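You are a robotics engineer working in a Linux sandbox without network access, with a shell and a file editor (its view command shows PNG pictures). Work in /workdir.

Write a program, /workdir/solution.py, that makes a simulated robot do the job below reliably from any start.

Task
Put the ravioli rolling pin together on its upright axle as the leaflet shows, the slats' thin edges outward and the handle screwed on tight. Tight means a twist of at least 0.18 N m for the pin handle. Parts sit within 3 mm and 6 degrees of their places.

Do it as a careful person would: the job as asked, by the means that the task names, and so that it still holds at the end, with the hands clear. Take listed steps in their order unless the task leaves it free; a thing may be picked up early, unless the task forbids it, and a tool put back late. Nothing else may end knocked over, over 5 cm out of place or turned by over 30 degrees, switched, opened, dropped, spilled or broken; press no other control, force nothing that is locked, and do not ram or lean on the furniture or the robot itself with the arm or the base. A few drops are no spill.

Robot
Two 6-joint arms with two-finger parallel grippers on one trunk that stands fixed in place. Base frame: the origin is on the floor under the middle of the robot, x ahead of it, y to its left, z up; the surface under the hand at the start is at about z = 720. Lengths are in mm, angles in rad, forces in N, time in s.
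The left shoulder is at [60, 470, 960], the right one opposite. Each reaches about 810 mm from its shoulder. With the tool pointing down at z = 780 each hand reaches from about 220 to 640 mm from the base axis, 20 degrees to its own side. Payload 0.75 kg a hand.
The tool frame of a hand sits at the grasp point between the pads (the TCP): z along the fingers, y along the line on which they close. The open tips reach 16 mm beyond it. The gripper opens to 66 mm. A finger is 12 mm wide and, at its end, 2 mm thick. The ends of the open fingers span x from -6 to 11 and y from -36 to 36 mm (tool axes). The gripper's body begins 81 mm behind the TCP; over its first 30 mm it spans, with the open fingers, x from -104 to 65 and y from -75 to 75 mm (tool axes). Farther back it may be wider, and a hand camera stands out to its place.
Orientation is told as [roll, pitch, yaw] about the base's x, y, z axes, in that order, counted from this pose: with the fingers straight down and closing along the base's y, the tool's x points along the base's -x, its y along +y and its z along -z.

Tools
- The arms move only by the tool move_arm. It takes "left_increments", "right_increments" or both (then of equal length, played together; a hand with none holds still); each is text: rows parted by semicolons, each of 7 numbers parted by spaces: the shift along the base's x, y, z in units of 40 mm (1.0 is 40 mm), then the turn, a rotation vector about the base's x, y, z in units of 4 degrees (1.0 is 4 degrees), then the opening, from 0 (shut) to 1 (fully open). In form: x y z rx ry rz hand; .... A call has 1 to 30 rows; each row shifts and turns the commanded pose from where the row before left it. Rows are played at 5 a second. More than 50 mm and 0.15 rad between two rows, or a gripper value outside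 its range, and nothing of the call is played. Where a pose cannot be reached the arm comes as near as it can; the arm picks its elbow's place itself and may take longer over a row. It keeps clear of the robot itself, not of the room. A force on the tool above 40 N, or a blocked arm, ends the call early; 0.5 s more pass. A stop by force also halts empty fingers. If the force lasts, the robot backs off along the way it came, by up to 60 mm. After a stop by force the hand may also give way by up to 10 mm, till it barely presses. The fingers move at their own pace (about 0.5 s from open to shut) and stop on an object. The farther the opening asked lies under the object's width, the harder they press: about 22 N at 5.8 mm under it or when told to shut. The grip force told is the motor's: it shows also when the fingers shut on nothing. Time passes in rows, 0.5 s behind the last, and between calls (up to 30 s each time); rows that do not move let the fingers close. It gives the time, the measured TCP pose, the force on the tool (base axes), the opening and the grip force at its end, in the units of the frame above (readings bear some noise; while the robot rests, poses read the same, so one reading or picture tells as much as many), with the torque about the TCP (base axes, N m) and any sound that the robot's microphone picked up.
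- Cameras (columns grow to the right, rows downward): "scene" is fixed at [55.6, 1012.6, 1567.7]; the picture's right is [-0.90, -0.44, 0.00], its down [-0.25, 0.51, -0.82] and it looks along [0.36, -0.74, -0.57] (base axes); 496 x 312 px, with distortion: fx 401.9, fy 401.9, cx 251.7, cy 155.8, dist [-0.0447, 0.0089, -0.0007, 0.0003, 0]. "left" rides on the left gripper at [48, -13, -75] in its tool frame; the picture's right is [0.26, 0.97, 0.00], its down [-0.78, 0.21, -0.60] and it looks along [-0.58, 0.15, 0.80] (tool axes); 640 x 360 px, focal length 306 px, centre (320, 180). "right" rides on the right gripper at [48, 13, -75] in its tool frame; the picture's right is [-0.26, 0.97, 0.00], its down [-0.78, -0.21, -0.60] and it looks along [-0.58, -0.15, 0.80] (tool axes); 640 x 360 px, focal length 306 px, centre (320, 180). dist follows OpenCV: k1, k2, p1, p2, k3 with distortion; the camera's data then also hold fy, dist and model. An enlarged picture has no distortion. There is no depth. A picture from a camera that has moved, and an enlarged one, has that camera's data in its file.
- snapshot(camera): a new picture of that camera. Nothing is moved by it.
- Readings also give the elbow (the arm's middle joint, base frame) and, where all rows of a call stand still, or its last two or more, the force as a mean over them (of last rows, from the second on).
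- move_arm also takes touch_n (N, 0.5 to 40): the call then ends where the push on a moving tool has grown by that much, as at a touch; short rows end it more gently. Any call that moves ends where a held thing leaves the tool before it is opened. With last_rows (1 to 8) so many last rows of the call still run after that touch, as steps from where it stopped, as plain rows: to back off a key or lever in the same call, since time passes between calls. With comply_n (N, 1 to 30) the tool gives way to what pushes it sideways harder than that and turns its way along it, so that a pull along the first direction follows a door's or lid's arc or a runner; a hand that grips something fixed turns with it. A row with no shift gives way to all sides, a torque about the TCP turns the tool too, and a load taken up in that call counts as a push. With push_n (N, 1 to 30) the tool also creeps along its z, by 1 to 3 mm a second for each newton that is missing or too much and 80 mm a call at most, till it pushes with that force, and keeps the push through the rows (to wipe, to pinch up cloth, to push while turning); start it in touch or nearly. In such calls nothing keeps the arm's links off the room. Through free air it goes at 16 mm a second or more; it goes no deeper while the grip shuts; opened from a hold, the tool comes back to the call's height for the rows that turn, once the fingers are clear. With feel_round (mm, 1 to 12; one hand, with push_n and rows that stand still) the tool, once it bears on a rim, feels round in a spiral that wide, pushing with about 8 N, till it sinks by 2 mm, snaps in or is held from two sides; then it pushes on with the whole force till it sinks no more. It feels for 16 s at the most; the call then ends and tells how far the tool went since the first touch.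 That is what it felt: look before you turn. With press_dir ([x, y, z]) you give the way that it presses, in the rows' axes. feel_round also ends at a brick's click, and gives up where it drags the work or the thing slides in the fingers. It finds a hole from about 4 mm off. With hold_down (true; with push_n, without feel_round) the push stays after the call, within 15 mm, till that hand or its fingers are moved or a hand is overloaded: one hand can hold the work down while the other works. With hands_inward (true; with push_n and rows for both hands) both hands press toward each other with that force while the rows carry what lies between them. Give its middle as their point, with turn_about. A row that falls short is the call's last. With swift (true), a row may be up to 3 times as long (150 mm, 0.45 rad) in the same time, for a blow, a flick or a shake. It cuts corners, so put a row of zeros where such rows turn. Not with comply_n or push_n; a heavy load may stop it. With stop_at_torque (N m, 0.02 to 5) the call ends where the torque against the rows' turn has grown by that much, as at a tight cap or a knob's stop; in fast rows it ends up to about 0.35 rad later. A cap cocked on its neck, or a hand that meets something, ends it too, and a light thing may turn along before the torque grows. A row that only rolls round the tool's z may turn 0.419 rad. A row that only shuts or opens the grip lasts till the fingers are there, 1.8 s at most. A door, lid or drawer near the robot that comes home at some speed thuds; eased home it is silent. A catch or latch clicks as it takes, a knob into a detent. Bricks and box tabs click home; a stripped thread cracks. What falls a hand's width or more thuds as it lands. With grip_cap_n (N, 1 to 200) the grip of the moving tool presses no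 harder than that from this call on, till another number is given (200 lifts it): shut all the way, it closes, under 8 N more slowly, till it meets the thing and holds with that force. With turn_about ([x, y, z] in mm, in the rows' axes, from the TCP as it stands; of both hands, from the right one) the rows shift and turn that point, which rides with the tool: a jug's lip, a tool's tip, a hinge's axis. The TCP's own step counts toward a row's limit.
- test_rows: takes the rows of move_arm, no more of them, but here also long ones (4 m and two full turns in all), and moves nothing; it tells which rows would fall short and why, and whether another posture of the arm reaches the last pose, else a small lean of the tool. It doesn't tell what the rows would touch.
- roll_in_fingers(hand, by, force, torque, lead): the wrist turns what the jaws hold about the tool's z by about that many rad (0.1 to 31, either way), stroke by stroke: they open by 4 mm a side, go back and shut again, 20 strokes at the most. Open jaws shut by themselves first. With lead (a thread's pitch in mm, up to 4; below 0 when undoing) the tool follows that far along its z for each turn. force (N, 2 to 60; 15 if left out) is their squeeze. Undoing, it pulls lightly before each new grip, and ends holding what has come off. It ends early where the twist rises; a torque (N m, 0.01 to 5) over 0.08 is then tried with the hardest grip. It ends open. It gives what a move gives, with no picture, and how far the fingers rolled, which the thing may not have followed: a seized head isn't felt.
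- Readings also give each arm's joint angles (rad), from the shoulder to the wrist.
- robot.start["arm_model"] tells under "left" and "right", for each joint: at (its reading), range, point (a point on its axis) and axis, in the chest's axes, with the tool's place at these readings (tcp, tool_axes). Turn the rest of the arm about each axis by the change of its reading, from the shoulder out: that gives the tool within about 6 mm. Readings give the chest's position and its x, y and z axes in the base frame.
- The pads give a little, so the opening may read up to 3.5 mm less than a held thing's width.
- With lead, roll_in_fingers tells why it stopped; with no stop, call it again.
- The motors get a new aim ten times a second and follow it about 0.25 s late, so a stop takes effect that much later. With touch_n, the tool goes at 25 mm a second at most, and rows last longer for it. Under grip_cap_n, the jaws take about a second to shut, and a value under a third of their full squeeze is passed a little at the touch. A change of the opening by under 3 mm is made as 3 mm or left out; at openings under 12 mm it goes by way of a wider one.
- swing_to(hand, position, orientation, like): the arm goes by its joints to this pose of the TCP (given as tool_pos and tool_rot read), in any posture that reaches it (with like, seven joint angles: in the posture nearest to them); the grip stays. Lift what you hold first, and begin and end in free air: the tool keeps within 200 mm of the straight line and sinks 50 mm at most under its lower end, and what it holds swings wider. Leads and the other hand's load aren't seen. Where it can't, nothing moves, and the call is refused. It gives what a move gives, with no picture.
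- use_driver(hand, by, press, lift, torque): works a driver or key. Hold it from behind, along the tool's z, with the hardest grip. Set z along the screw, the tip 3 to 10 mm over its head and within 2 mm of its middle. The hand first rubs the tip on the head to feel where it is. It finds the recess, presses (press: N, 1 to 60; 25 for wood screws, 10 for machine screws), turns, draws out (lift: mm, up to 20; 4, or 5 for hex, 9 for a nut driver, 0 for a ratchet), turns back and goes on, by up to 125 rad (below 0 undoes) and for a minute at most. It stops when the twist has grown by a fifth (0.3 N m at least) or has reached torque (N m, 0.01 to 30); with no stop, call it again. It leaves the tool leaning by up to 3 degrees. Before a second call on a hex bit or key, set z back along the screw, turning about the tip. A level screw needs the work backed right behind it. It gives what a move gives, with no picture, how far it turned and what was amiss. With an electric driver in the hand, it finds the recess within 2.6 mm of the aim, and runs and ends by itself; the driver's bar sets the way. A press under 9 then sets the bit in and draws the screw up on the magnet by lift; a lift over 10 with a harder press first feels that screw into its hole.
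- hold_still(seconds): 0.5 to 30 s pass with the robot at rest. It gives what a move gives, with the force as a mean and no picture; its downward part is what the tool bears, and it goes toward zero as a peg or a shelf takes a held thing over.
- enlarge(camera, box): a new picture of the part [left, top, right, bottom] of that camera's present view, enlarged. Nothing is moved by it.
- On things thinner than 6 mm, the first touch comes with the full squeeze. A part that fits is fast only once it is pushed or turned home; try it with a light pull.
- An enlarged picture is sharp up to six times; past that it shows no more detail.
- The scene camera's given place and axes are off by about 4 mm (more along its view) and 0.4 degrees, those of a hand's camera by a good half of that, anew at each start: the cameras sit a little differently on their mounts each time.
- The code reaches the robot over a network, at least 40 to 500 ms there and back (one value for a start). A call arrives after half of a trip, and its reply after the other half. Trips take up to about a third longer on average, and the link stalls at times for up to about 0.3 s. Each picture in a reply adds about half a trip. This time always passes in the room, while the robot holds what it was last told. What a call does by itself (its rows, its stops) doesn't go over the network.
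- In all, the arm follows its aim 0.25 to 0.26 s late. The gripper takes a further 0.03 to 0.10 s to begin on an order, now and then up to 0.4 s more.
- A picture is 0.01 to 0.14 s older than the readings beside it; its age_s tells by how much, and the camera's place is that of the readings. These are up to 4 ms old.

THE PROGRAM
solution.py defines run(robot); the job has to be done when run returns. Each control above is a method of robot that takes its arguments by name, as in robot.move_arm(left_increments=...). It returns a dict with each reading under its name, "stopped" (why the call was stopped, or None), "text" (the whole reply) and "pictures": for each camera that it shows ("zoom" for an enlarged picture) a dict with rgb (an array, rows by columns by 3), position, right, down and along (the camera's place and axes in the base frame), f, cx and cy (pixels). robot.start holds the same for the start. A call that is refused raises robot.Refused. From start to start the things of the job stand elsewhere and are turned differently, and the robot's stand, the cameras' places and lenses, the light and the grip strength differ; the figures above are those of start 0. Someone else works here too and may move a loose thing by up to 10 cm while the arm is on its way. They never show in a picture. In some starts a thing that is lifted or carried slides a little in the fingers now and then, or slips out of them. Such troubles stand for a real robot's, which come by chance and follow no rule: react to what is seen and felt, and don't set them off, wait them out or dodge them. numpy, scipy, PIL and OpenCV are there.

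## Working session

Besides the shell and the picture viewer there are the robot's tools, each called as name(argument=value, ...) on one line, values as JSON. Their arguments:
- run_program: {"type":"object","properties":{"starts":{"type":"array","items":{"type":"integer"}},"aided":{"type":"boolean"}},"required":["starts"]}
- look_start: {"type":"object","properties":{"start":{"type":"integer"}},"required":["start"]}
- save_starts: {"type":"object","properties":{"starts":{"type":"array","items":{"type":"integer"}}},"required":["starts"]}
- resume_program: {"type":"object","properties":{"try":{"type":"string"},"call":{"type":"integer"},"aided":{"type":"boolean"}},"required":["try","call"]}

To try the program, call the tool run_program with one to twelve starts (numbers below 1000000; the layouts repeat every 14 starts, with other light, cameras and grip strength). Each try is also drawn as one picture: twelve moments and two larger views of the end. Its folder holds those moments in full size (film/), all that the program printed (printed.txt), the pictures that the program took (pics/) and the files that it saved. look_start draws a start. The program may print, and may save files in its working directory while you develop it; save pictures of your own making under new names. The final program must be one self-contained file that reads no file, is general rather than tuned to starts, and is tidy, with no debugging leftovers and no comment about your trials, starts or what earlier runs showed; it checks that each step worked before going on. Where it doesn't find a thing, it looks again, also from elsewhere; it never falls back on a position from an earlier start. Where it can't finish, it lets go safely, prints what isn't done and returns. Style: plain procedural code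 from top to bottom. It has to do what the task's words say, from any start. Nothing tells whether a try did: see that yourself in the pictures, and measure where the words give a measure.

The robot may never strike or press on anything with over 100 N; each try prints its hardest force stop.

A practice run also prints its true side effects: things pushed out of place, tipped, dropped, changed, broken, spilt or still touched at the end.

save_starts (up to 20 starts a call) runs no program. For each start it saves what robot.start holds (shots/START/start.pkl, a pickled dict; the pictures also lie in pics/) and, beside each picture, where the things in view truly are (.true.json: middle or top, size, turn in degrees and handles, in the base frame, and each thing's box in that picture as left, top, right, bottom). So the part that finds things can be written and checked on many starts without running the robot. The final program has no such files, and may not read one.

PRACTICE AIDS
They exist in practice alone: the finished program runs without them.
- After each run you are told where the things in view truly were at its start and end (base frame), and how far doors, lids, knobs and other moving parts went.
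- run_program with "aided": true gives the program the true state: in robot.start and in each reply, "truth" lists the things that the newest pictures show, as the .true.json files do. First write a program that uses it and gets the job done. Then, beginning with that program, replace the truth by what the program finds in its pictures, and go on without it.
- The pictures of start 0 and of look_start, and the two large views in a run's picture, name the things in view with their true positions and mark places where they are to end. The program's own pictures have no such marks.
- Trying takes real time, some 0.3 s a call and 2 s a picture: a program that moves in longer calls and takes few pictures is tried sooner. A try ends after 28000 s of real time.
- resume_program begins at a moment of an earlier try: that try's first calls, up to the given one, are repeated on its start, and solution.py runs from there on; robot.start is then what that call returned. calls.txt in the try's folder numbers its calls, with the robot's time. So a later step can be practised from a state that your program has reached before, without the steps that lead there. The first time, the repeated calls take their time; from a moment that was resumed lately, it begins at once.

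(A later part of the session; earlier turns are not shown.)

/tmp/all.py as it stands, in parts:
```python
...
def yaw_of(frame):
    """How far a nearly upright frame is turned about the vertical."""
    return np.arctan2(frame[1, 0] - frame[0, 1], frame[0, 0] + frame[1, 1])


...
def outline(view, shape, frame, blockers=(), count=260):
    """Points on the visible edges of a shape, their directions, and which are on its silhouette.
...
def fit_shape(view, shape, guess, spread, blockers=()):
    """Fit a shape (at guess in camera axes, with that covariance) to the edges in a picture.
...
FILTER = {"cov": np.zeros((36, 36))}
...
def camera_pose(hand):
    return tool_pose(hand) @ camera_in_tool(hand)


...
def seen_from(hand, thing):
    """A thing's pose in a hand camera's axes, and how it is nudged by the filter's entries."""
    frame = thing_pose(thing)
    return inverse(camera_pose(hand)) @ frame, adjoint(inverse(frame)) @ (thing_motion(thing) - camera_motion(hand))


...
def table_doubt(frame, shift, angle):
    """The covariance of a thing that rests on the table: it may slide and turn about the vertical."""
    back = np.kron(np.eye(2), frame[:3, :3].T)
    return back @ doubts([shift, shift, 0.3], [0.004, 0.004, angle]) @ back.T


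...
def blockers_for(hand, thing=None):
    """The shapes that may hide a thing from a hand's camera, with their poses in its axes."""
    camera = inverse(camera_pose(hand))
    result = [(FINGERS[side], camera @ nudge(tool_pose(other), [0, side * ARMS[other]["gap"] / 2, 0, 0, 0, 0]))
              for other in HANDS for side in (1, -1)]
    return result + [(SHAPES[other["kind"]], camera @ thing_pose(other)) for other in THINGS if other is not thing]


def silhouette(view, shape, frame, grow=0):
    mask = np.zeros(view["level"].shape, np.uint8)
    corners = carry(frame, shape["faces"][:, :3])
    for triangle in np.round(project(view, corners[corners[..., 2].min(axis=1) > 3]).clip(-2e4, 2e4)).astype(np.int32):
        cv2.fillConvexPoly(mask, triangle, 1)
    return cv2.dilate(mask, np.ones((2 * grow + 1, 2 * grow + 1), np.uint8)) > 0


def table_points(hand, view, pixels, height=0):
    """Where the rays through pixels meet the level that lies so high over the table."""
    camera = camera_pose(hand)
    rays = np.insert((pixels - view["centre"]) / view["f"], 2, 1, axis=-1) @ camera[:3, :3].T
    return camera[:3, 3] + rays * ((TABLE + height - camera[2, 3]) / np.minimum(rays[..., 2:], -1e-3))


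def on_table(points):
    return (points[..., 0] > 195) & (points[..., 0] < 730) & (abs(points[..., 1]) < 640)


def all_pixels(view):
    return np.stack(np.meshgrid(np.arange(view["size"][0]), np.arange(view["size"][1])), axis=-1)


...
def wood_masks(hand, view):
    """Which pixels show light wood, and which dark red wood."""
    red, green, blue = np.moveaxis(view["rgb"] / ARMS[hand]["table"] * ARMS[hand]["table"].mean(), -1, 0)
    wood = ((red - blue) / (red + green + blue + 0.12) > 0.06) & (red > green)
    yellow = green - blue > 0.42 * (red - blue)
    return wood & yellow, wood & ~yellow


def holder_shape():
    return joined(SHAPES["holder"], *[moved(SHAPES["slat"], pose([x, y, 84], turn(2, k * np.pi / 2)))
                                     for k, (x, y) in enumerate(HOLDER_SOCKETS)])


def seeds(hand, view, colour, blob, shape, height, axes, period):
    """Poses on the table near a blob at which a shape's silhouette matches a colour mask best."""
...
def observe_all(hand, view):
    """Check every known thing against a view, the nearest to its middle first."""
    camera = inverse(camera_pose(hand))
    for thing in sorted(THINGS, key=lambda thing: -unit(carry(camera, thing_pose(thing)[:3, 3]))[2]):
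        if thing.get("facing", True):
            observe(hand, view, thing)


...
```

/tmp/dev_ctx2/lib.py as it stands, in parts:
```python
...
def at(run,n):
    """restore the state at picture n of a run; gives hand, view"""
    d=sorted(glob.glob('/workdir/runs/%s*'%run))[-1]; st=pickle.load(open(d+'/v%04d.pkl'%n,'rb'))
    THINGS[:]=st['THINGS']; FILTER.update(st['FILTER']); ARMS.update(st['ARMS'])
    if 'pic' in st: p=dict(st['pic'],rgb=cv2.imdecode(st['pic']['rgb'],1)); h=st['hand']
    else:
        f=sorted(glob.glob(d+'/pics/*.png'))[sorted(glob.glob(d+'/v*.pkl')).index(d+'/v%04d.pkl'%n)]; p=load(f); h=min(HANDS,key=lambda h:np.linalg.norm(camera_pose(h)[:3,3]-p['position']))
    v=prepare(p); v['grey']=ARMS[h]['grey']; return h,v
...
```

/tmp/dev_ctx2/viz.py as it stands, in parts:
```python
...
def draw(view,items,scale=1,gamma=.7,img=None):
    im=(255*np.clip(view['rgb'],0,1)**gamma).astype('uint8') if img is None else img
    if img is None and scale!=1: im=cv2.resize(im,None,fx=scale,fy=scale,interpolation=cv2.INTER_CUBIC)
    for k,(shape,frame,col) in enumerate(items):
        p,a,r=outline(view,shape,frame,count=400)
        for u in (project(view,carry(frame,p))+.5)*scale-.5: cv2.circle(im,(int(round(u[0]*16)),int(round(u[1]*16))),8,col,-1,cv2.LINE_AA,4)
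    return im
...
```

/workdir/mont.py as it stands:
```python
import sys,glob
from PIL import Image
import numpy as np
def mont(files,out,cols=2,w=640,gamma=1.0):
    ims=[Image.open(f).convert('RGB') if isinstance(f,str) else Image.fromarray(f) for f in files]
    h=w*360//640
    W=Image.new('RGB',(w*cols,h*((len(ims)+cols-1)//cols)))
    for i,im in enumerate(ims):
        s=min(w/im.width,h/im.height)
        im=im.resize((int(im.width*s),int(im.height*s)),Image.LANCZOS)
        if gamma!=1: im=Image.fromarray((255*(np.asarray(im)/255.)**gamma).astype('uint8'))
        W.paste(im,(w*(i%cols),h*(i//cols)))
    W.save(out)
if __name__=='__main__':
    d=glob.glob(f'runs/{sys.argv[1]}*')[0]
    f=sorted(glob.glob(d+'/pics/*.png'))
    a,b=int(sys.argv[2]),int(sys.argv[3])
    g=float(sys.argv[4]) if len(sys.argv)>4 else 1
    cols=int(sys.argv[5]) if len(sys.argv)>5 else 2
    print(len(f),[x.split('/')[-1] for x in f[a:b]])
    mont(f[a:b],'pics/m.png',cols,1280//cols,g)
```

```bash
cd /workdir && cat > v.py <<'E'
import sys,glob
from mont import mont
r=sys.argv[1]; r=r.replace(':','_start') if ':' in r else r+'*'
d=sorted(glob.glob('runs/'+r))[-1]
a,b=int(sys.argv[2]),int(sys.argv[3]); cols=int(sys.argv[4]) if len(sys.argv)>4 else 2
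f=[x for x in sorted(glob.glob(d+'/v*.jpg')) if a<=int(x[-8:-4])<=b]
print([x[-8:-4] for x in f]); mont(f,'pics/m.png',cols,min(640,1440//cols))
E
sed -i "s|d=sorted(glob.glob('/workdir/runs/%s\*'%run))\[-1\]|d=sorted(glob.glob('/workdir/runs/'+(run.replace(':','_start') if ':' in run else run+'*')))[-1]|" dev/lib.py; cat dev/p3_edges.py dev/viz.py; python3 v.py 026:2 0 19 3; head -30 runs/026_start2/say.txt
```

```text
# ---------------------------------------------------------------- fitting shapes to pictures

DICE = np.random.default_rng(0)


def prepare(picture):
    """A picture with what the fits need: its colours, and how much warmer than grey they are."""
    rgb = cv2.GaussianBlur(picture["rgb"].astype(np.float32) / 255, (0, 0), 0.8)
    level = rgb.mean(axis=2)
    warmth = (rgb[..., 0] - rgb[..., 2]) / (3 * level + 0.12)
    return {"rgb": rgb, "level": level, "warmth": warmth, "f": picture["f"],
            "centre": np.array([picture["cx"], picture["cy"]]) - 0.5, "size": np.array(level.shape[::-1]),
            "read": pose(picture["position"], Rotation.from_matrix(
                np.array([picture["right"], picture["down"], picture["along"]]).T).as_matrix())}


def project(view, points):
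    return points[..., :2] / np.maximum(points[..., 2:], 1.0) * view["f"] + view["centre"]


def sample(image, pixels):
    flat = pixels.reshape(len(pixels), -1, 2).astype(np.float32)
    values = cv2.remap(image, flat, None, cv2.INTER_LINEAR, borderMode=cv2.BORDER_REPLICATE)
    return values.reshape(pixels.shape[:-1] + image.shape[2:])


def hidden(points, shape, frame):
    """Which points (camera axes) lie behind a shape that stands at frame."""
    eye = inverse(frame)[:3, 3]
    facing = np.einsum("ij,ij->i", eye - shape["faces"][:, 0], shape["faces"][:, 3]) > 1e-6
    corners = carry(frame, shape["faces"][facing, :3])
    if len(corners) == 0:
        return np.zeros(len(points), bool)
    nearer = points - 0.3 * unit(points)
    shares = (np.linalg.inv(corners.transpose(0, 2, 1)).reshape(-1, 3) @ nearer.T).reshape(len(corners), 3, -1)
    behind = (shares.min(axis=1) > 0) & (shares.sum(axis=1) > 1)
    return shape["signs"][facing] @ behind > 0.5


def outline(view, shape, frame, blockers=(), count=260):
    """Points on the visible edges of a shape, their directions, and which are on its silhouette.

    On the silhouette the direction is such that edge_normals points away from the shape.
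    """
    start, end, first, second = shape["edges"].transpose(1, 0, 2)
    sight = inverse(frame)[:3, 3] - start
    front = np.c_[np.einsum("ij,ij->i", sight, first), np.einsum("ij,ij->i", sight, second)] > 0
    rim = front[:, 0] != front[:, 1]
    used = rim | (front[:, 0] & (np.einsum("ij,ij->i", first, second) < 0.83))
    start, end, rim, outward = start[used], end[used], rim[used], (first + second)[used]
    lengths = np.r_[0, np.cumsum(np.linalg.norm(np.cross(end - start, unit(sight[used])), axis=1) + 1e-9)]
    places = np.interp((np.arange(6 * count) + 0.5) * lengths[-1] / (6 * count), lengths, np.arange(len(lengths)))
    index = places.astype(int)
    points = start[index] + (places - index)[:, None] * (end - start)[index]
    pixels = project(view, carry(frame, points))
    keep = np.flatnonzero(((pixels > 3) & (pixels < view["size"] - 4)).all(axis=1) & (carry(frame, points)[:, 2] > 15))
    keep = keep[::max(1, len(keep) // count)]
    for other, where in [(shape, frame), *blockers]:
        keep = keep[~hidden(carry(frame, points[keep]), other, where)]
    index = index[keep]
    along = unit(end - start)[index]
    along *= np.sign(np.einsum("ij,ij->i", np.cross(along, sight[used][index]), outward[index]) + 1e-12)[:, None]
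    return points[keep], along, rim[index]


def edge_normals(view, frame, points, along):
    pixels = project(view, carry(frame, points))
    tangent = unit(project(view, carry(frame, points + 0.1 * along)) - pixels)
    return pixels, np.c_[-tangent[:, 1], tangent[:, 0]]


def edge_strength(view, pixels, normals, rim, span):
    """How much the picture looks like a part's edge across these pixels (0 to 1).

    pixels is edges x trials x 2. A silhouette counts more where the inside is the warmer side.
    """
    inner, outer = pixels - span * normals[:, None], pixels + span * normals[:, None]
    levels = sample(view["level"], inner), sample(view["level"], outer)
    contrast = abs(levels[0] - levels[1]) / (levels[0] + levels[1] + 0.1)
    warmer = sample(view["warmth"], inner) - sample(view["warmth"], outer)
    wooden = np.clip((sample(view["warmth"], inner) - view.get("grey", 0)) / 0.06, 0.25, 1)
    return wooden * np.tanh(4 * contrast + np.where(rim[:, None], 8 * np.maximum(warmer, 0), 0))


def search_pose(view, frame, spread, points, along, rim):
    """The nudge within a covariance that lays the edges best on the picture, from coarse to fine."""
    few = slice(None, None, max(1, len(points) // 70))
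    pixels, normals = edge_normals(view, frame, points[few], along[few])
    root = np.linalg.cholesky(spread)
    slopes = pixel_slopes(view, frame, points[few]) @ root
    _, sizes, axes = np.linalg.svd(np.einsum("ni,nij->nj", normals, slopes), full_matrices=False)
    sizes, slopes = sizes / np.sqrt(len(pixels)) + 1e-9, slopes @ axes.T
    span = max(1.5, 0.45 * sizes[:2].mean())
    trials = np.vstack([np.zeros(6), 1.3 * DICE.normal(size=(int(np.clip(150 * np.prod(1 + sizes / span), 200, 5000)), 6))])
    trials *= sizes > 0.3 * span
    while True:
        scores = edge_strength(view, pixels[:, None] + (slopes @ trials.T).transpose(0, 2, 1), normals, rim[few], span)
        order = np.argsort(0.003 * (trials ** 2).sum(axis=1) - scores.mean(axis=0))
        if span <= 1.5:
            return root @ axes.T @ trials[order[0]]
        span = max(1.5, 0.7 * span)
        trials = np.repeat(trials[order[:40]], 25, axis=0)
        trials[np.arange(1000) % 25 > 0] += DICE.normal(size=(960, 6)) * np.minimum(0.5, 0.6 * span / sizes)


def edge_candidates(view, pixels, normals, rim, reach):
    """The four strongest edges across each pixel: their distances along the normal, and strengths."""
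    steps = np.arange(-reach - 2, reach + 3)
    line = pixels[:, None] + steps[:, None] * normals[:, None]
    aside = 1.3 * normals[:, None, ::-1] * [1, -1]
    colours = sum(sample(view["rgb"], line + k * aside) for k in (-1, 0, 1))
    slope = np.linalg.norm(colours[:, 2:] - colours[:, :-2], axis=2)
    left, middle, right = slope[:, :-2], slope[:, 1:-1], slope[:, 2:]
    peak = (middle > left) & (middle >= right)
    strength = peak * edge_strength(view, line[:, 2:-2], normals, rim, 2.0)
    places = steps[2:-2] + peak * 0.5 * (left - right) / np.minimum(left - 2 * middle + right, -1e-9)
    order = np.argsort(-strength, axis=1)[:, :4]
    return np.take_along_axis(places, order, 1), np.take_along_axis(strength, order, 1)


def pixel_slopes(view, frame, points):
    """How the pixels of points move with a nudge of their frame: points x 2 x 6."""
    seen = carry(frame, points)
    lens = np.zeros((len(points), 2, 3))
    lens[:, 0, 0] = lens[:, 1, 1] = 1
    lens[:, :, 2] = -seen[:, :2] / seen[:, 2:]
    lens = (lens * view["f"] / seen[:, 2, None, None]) @ frame[:3, :3]
    return np.concatenate([lens, np.cross(points[:, None], lens)], axis=2)


def fit_shape(view, shape, guess, spread, blockers=()):
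    """Fit a shape (at guess in camera axes, with that covariance) to the edges in a picture.

    Gives its pose, what the edges alone tell (information and pull about that pose) and the
    share of its visible edges that were found; None where too little of it is in view.
    """
    points, along, rim = outline(view, shape, guess, blockers)
    if len(points) < 25:
        return None
    prior = np.linalg.inv(spread)
    frame = nudge(guess, search_pose(view, guess, spread, points, along, rim))
    scale = view["f"] / np.median(carry(guess, points)[:, 2])
    grain = 0.45 + 0.035 * scale
    for width in np.geomspace(2 + 0.3 * scale, 1.6 * grain, 4):
        points, along, rim = outline(view, shape, frame, blockers)
        if len(points) < 25:
            return None
        origin, normals = edge_normals(view, frame, points, along)
        places, strength = edge_candidates(view, origin, normals, rim, int(2.5 * width) + 2)
        for _ in range(4):
            moved = np.einsum("ij,ij->i", project(view, carry(frame, points)) - origin, normals)
            misses = places - moved[:, None]
            support = strength / (1 + (misses / width) ** 2) ** 2
            miss = np.take_along_axis(misses, support.argmax(axis=1)[:, None], 1)[:, 0]
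            support = support.max(axis=1)
            rows = np.einsum("ni,nij->nj", normals, pixel_slopes(view, frame, points))
            weights = support / grain ** 2 * min(1, 30 / len(points))
            information, pull = rows.T @ (weights[:, None] * rows), rows.T @ (weights * miss)
            step = np.linalg.solve(information + prior, pull + prior @ offset(frame, guess))
            frame = nudge(frame, step)
    found = (support > 0.12) & (abs(miss) < 1.5 * width)
    return {"frame": frame, "information": information, "pull": pull - information @ step,
            "share": found.mean(), "count": len(points)}

import json,glob,pickle,sys,time
from PIL import Image
def load(path):
    c=json.load(open(path.replace('.png','.json'))); c['rgb']=np.asarray(Image.open(path).convert('RGB')); return c
def draw(view,items,scale=1,gamma=.7,img=None):
    im=(255*np.clip(view['rgb'],0,1)**gamma).astype('uint8') if img is None else img
    if img is None and scale!=1: im=cv2.resize(im,None,fx=scale,fy=scale,interpolation=cv2.INTER_CUBIC)
    for k,(shape,frame,col) in enumerate(items):
        p,a,r=outline(view,shape,frame,count=400)
        for u in (project(view,carry(frame,p))+.5)*scale-.5: cv2.circle(im,(int(round(u[0]*16)),int(round(u[1]*16))),8,col,-1,cv2.LINE_AA,4)
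    return im
np.set_printoptions(precision=2,suppress=True,linewidth=200)
sys.path.insert(0,'/workdir')
from mont import mont
['0001', '0002', '0007', '0009', '0011', '0013', '0015']
[0 0s] wall 1798850778.74
[7 11s]   obs l axle fixed False share 0.18 150 [ 0.2 -0.7  1. ] [-0.   0.  -0.1]
[9 14s]   obs r disc loose False share 0.14 248 [0.2 0.2 0.3] [0. 0. 0.]
[9 14s]   obs r sleeve loose False share 0.05 132 [-1.5 -0.4  0.8] [0.  0.1 0.2]
[9 14s]   obs r holder fixed False share 0.45 288 [ 0.6  0.5 -0.9] [-0.1  0.   0.1]
[9 14s]   obs r collar loose False share 0.39 117 [ 8.6 -1.  -1.3] [-0.1 -0.1 -0.7]
[11 17s]   obs l sleeve loose False share 0.05 190 [0.1 0.1 0. ] [-0.  0.  0.]
[15 22s]   obs l axle fixed False share 0.20 161 [-3.5  1.7 -4.3] [0.3 0.3 0.1]
[15 22s]   obs l disc loose False share 0.33 181 [ 1.3  4.2 -6. ] [ 0.5 -0.2  0.1]
[15 22s]   obs l disc loose False share 0.22 237 [-0.8  0.7 -1.1] [ 0.1 -0.1 -0.1]
[20 28s]   obs r disc loose False share 0.17 243 [ 5.3 -2.8  3.8] [-0.2 -0.6 -0.3]
[20 28s]   obs r sleeve loose False share 0.13 191 [ 8.3 -3.7 -1.5] [-0.3 -0.3 -0.8]
[20 28s]   obs r holder fixed False share 0.44 297 [ 0.5 -0.1  0.7] [ 0.  -0.2 -0. ]
[20 28s]   obs r sleeve loose False share 0.02 45 [ 0.8 -0.5  0.4] [ 0.  -0.1 -0.1]
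[20 28s]   obs r disc loose False share 0.22 209 [-0.1  0.6 -0.2] [-0.   0.   0.1]
[23 33s]   obs l axle fixed False share 0.42 31 [ 1.7 -0.5  0.8] [-0.1  0.  -0.1]
[36 48s]   obs l axle fixed False share 0.14 191 [-0.6  0.3  0.1] [ 0.  -0.1 -0.2]
[36 48s]   obs l disc loose False share 0.14 273 [-0.1  0.1 -0. ] [0. 0. 0.]
[49 62s]   obs r axle fixed False share 0.17 133 [-0.3 -0.2  0.3] [ 0.1  0.3 -0.2]
[49 62s]   obs r sleeve loose False share 0.08 161 [-0.3  0.2  0.2] [-0. -0. -0.]
[49 62s] ['disc', 'sleeve'] dis[9,-7,0] sle[-5,-6,0] dis[15,-315,0] sle[250,27,0] dis[-122,-201,0] sle[-7,-7,0] dis[-7,-7,0] sla[-8,-5,0] sla[-8,-5,1] sla[-8,-4,0] col[-7,-5,0] han[-6,-3,0] axl[13,-9,0] hol[-8,-4,0]
[54 70s]   obs l axle fixed False share 0.23 192 [-8.9 -1.  -7.8] [ 0.5  0.7 -0.7]
[55 70s]   obs l axle fixed False share 0.13 363 [-0.8 -1.1  1.6] [ 0.3 -0.   0.5]
[55 70s] home 0.41
[55 70s] MARK surveyed
[55 70s] wall 1798850866.94
[55 70s] cpu 12.71
```

View /workdir/pics/m.png

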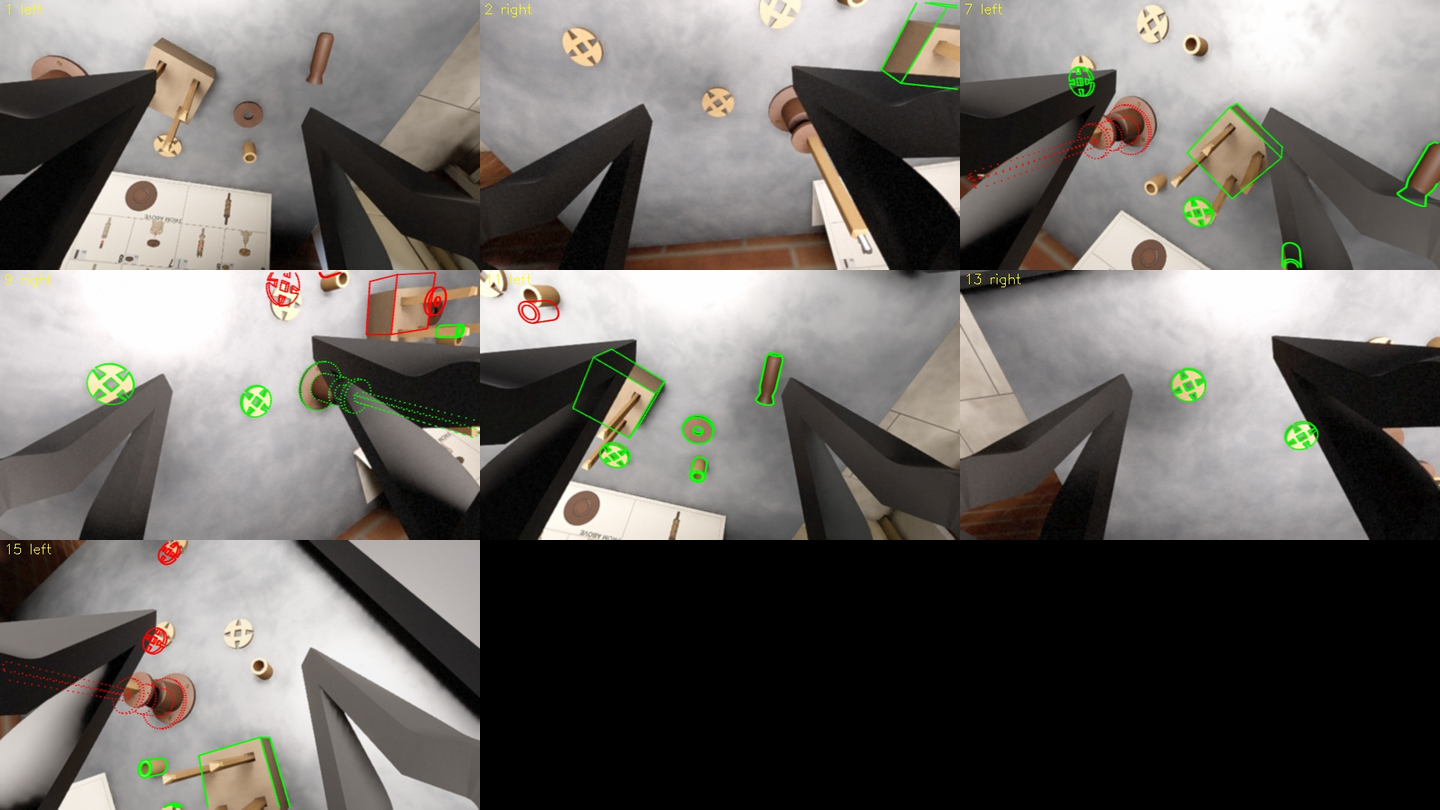

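```bash
cd /workdir && python3 - <<'E'
from mont import mont
import glob
f=[]
for s in (3,11): f+=sorted(glob.glob(f'runs/026_start{s}/v*.jpg'))[:6]
mont(f,'pics/m.png',3,480)
f=[]
for s in (4,12): f+=sorted(glob.glob(f'runs/026_start{s}/v*.jpg'))[:6]
mont(f,'pics/m2.png',3,480)
E
```

```text
(no output)
```

View /workdir/pics/m.png

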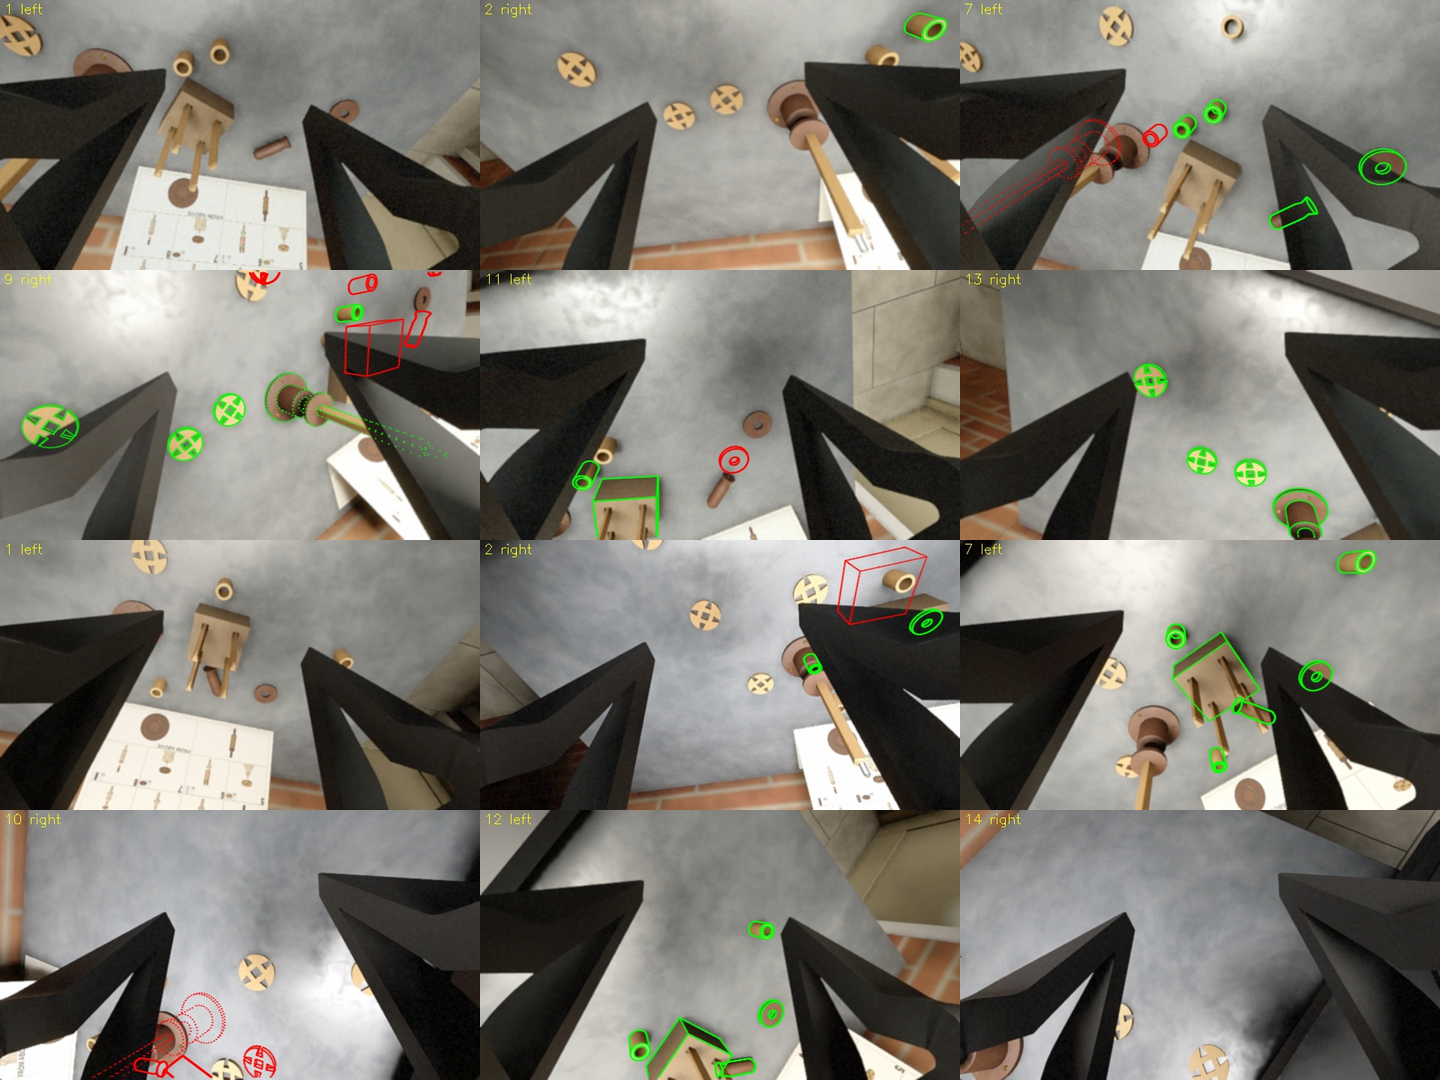

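View /workdir/pics/m2.png

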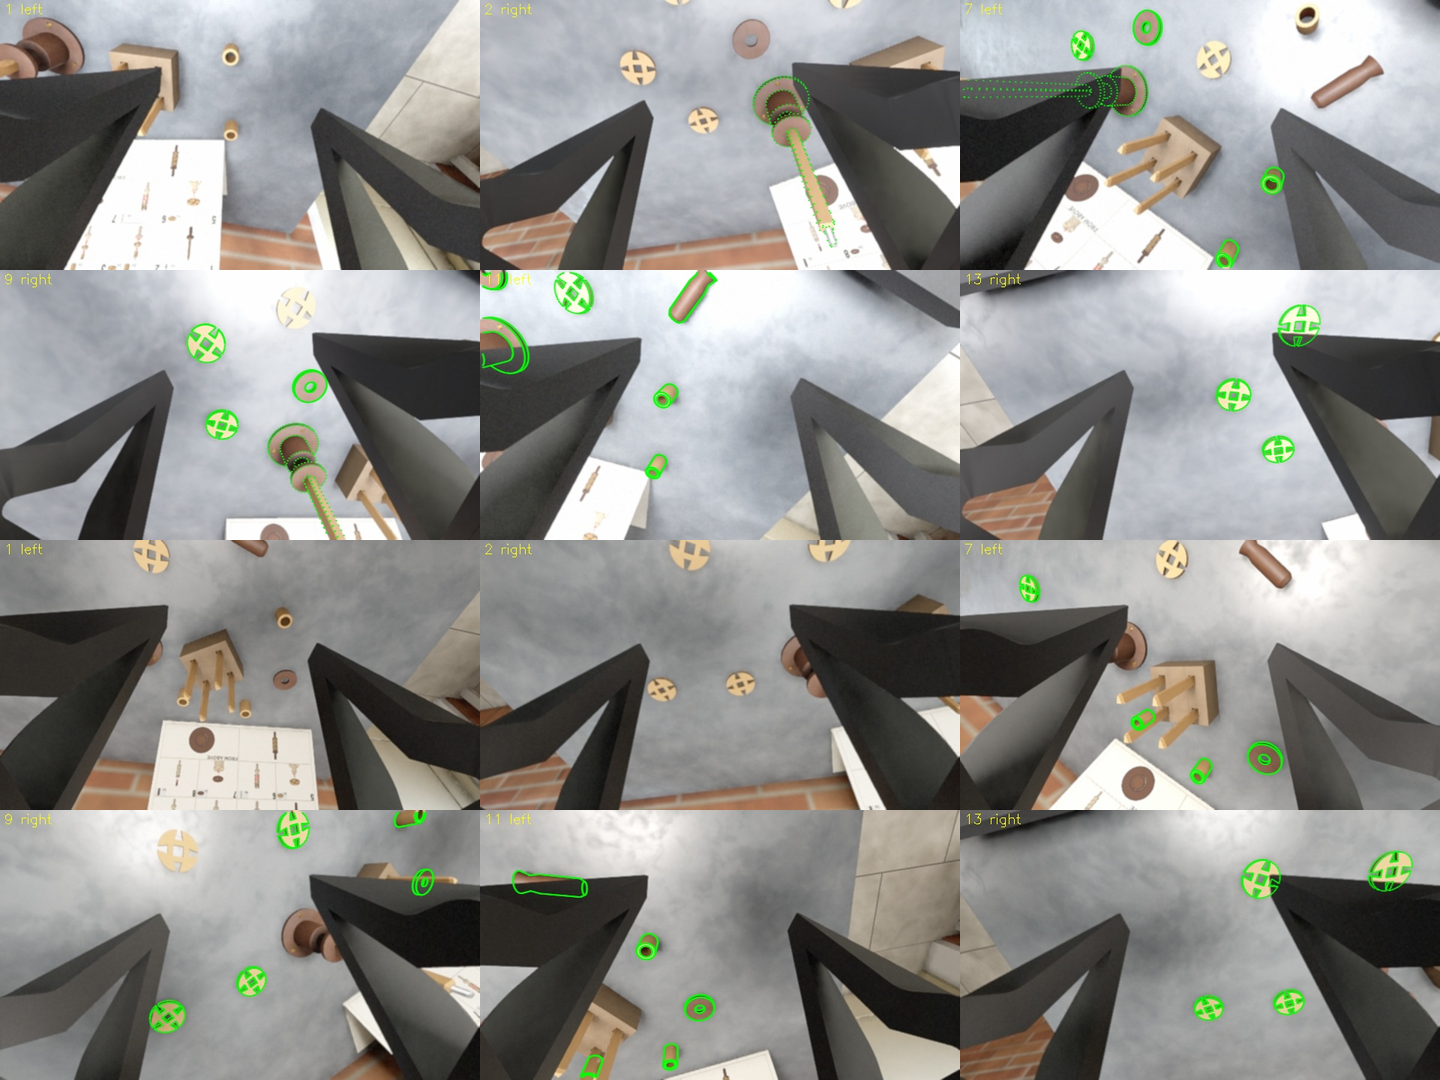

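```bash
cd /workdir && cat > dev/t20.py <<'E'
exec(open('/workdir/dev/lib.py').read())
ims=[]
for run,n in (('026:4',7),('026:12',7),('026:12',1),('026:3',1),('026:3',7)):
    hand,view=at(run,n); observe_all(hand,view)
    light,dark=wood_masks(hand,view); region = on_table(table_points(hand, view, all_pixels(view)))
    colour=light|dark; shape=holder_shape(); blockers=blockers_for(hand)
    free = ~np.any([silhouette(view, *blocker, 2) for blocker in blockers], axis=0)
    count, labels, stats, _ = cv2.connectedComponentsWithStats(cv2.morphologyEx((colour & free & region).astype(np.uint8), cv2.MORPH_CLOSE, np.ones((3, 3), np.uint8)))
    items=[]
    for label in [l for l in range(1,count) if stats[l,4]>1000]:
        for frame in seeds(hand, view, colour & free, labels == label, shape, 0, np.eye(3), np.pi/2):
            guess, slopes = seen_from(hand, {"hand": None, "frame": frame})
            fit = fit_shape(view, shape, guess, table_doubt(frame,10,.2) + slopes @ FILTER["cov"] @ slopes.T, blockers)
            inside = silhouette(view, shape, fit["frame"])
            print(run,n,stats[label,4],frame[:2,3],np.degrees(yaw_of(frame)).round(),round(fit['share'],2),fit['count']/len(outline(view, shape, fit["frame"])[0]),colour[inside & free].mean(),(camera_pose(hand)@fit['frame'])[:3,3],np.degrees(yaw_of(camera_pose(hand)@fit['frame'])).round())
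            items.append((fit['share'],fit['frame']))
    ims+=[draw(view,[(shape,max(items,key=lambda i:i[0])[1],(0,255,0))] if items else []),np.dstack([light&region,dark&region,~free]).astype('uint8')*255]
mont(ims[:6],'pics/m.png',2,640)
E
python3 dev/t20.py
```

```text
026:4 7 9124 [540.69 202.59] 0.0 0.64 1.0 0.9584610506288975 [540.29 194.86 720.48] 8.0
026:4 7 9124 [531.72 197.35] 23.0 0.63 1.0 0.9584610506288975 [540.26 194.88 720.55] 8.0
026:4 7 9124 [533.93 178.83] 68.0 0.62 0.9949494949494949 0.9565813046685636 [540.28 194.88 720.59] 98.0
026:4 7 9124 [526.16 194.85] 45.0 0.25 1.0050251256281406 0.7395225464190981 [531.36 176.66 719.96] 38.0
026:12 7 8928 [518.24 180.25] 45.0 0.61 1.0154639175257731 0.979080434053026 [527.25 182.36 720.74] 34.0
026:12 7 8928 [530.56 188.41] 23.0 0.61 0.9949494949494949 0.9786449016100179 [527.23 182.35 720.72] 34.0
026:12 7 8928 [526.46 163.09] 68.0 0.62 0.9848484848484849 0.9783167542192914 [527.24 182.39 720.73] 34.0
026:12 7 8928 [530.23 181.15] 0.0 0.61 1.0 0.9789732692092608 [527.21 182.35 720.72] 34.0
026:12 1 6309 [535.8  183.84] 45.0 0.6 0.9950980392156863 0.9657980456026058 [531.13 185.57 720.6 ] 36.0
026:12 1 6309 [532.09 198.62] 23.0 0.62 0.9950738916256158 0.9611978747383674 [531.01 185.35 720.93] 36.0
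026:12 1 6309 [528.75 187.62] 68.0 0.61 0.9950738916256158 0.9624695369618197 [531.02 185.58 721.26] 36.0
026:12 1 6309 [536.32 173.64] 0.0 0.64 0.995049504950495 0.9613090440109624 [531.09 185.43 720.91] 36.0
026:3 1 8945 [550.5  175.21] 68.0 0.52 1.0 0.956265472120712 [554.21 172.67 707.45] 68.0
026:3 1 8945 [545.91 180.21] 0.0 0.5 0.9845360824742269 0.951130043781801 [552.75 172.88 711.15] -21.0
026:3 1 8945 [548.73 189.27] 45.0 0.55 1.0 0.9600333055786844 [554.98 172.58 706.25] 68.0
026:3 1 8945 [566.11 181.92] 23.0 0.28 0.9789473684210527 0.9034700315457413 [565.87 172.17 712.65] -14.0
026:3 7 7488 [571.99 207.55] 68.0 0.71 1.0 0.9583533365338455 [572.14 207.18 719.65] 71.0
026:3 7 7488 [566.2  196.46] 0.0 0.73 1.0 0.9639388052452647 [572.17 207.19 719.55] -19.0
026:3 7 7488 [559.19 204.76] 45.0 0.71 1.0 0.9583533365338455 [572.03 207.2  719.85] 71.0
026:3 7 7488 [568.44 222.06] 23.0 0.23 1.0 0.8308279646862324 [568.11 199.96 720.53] -7.0
```

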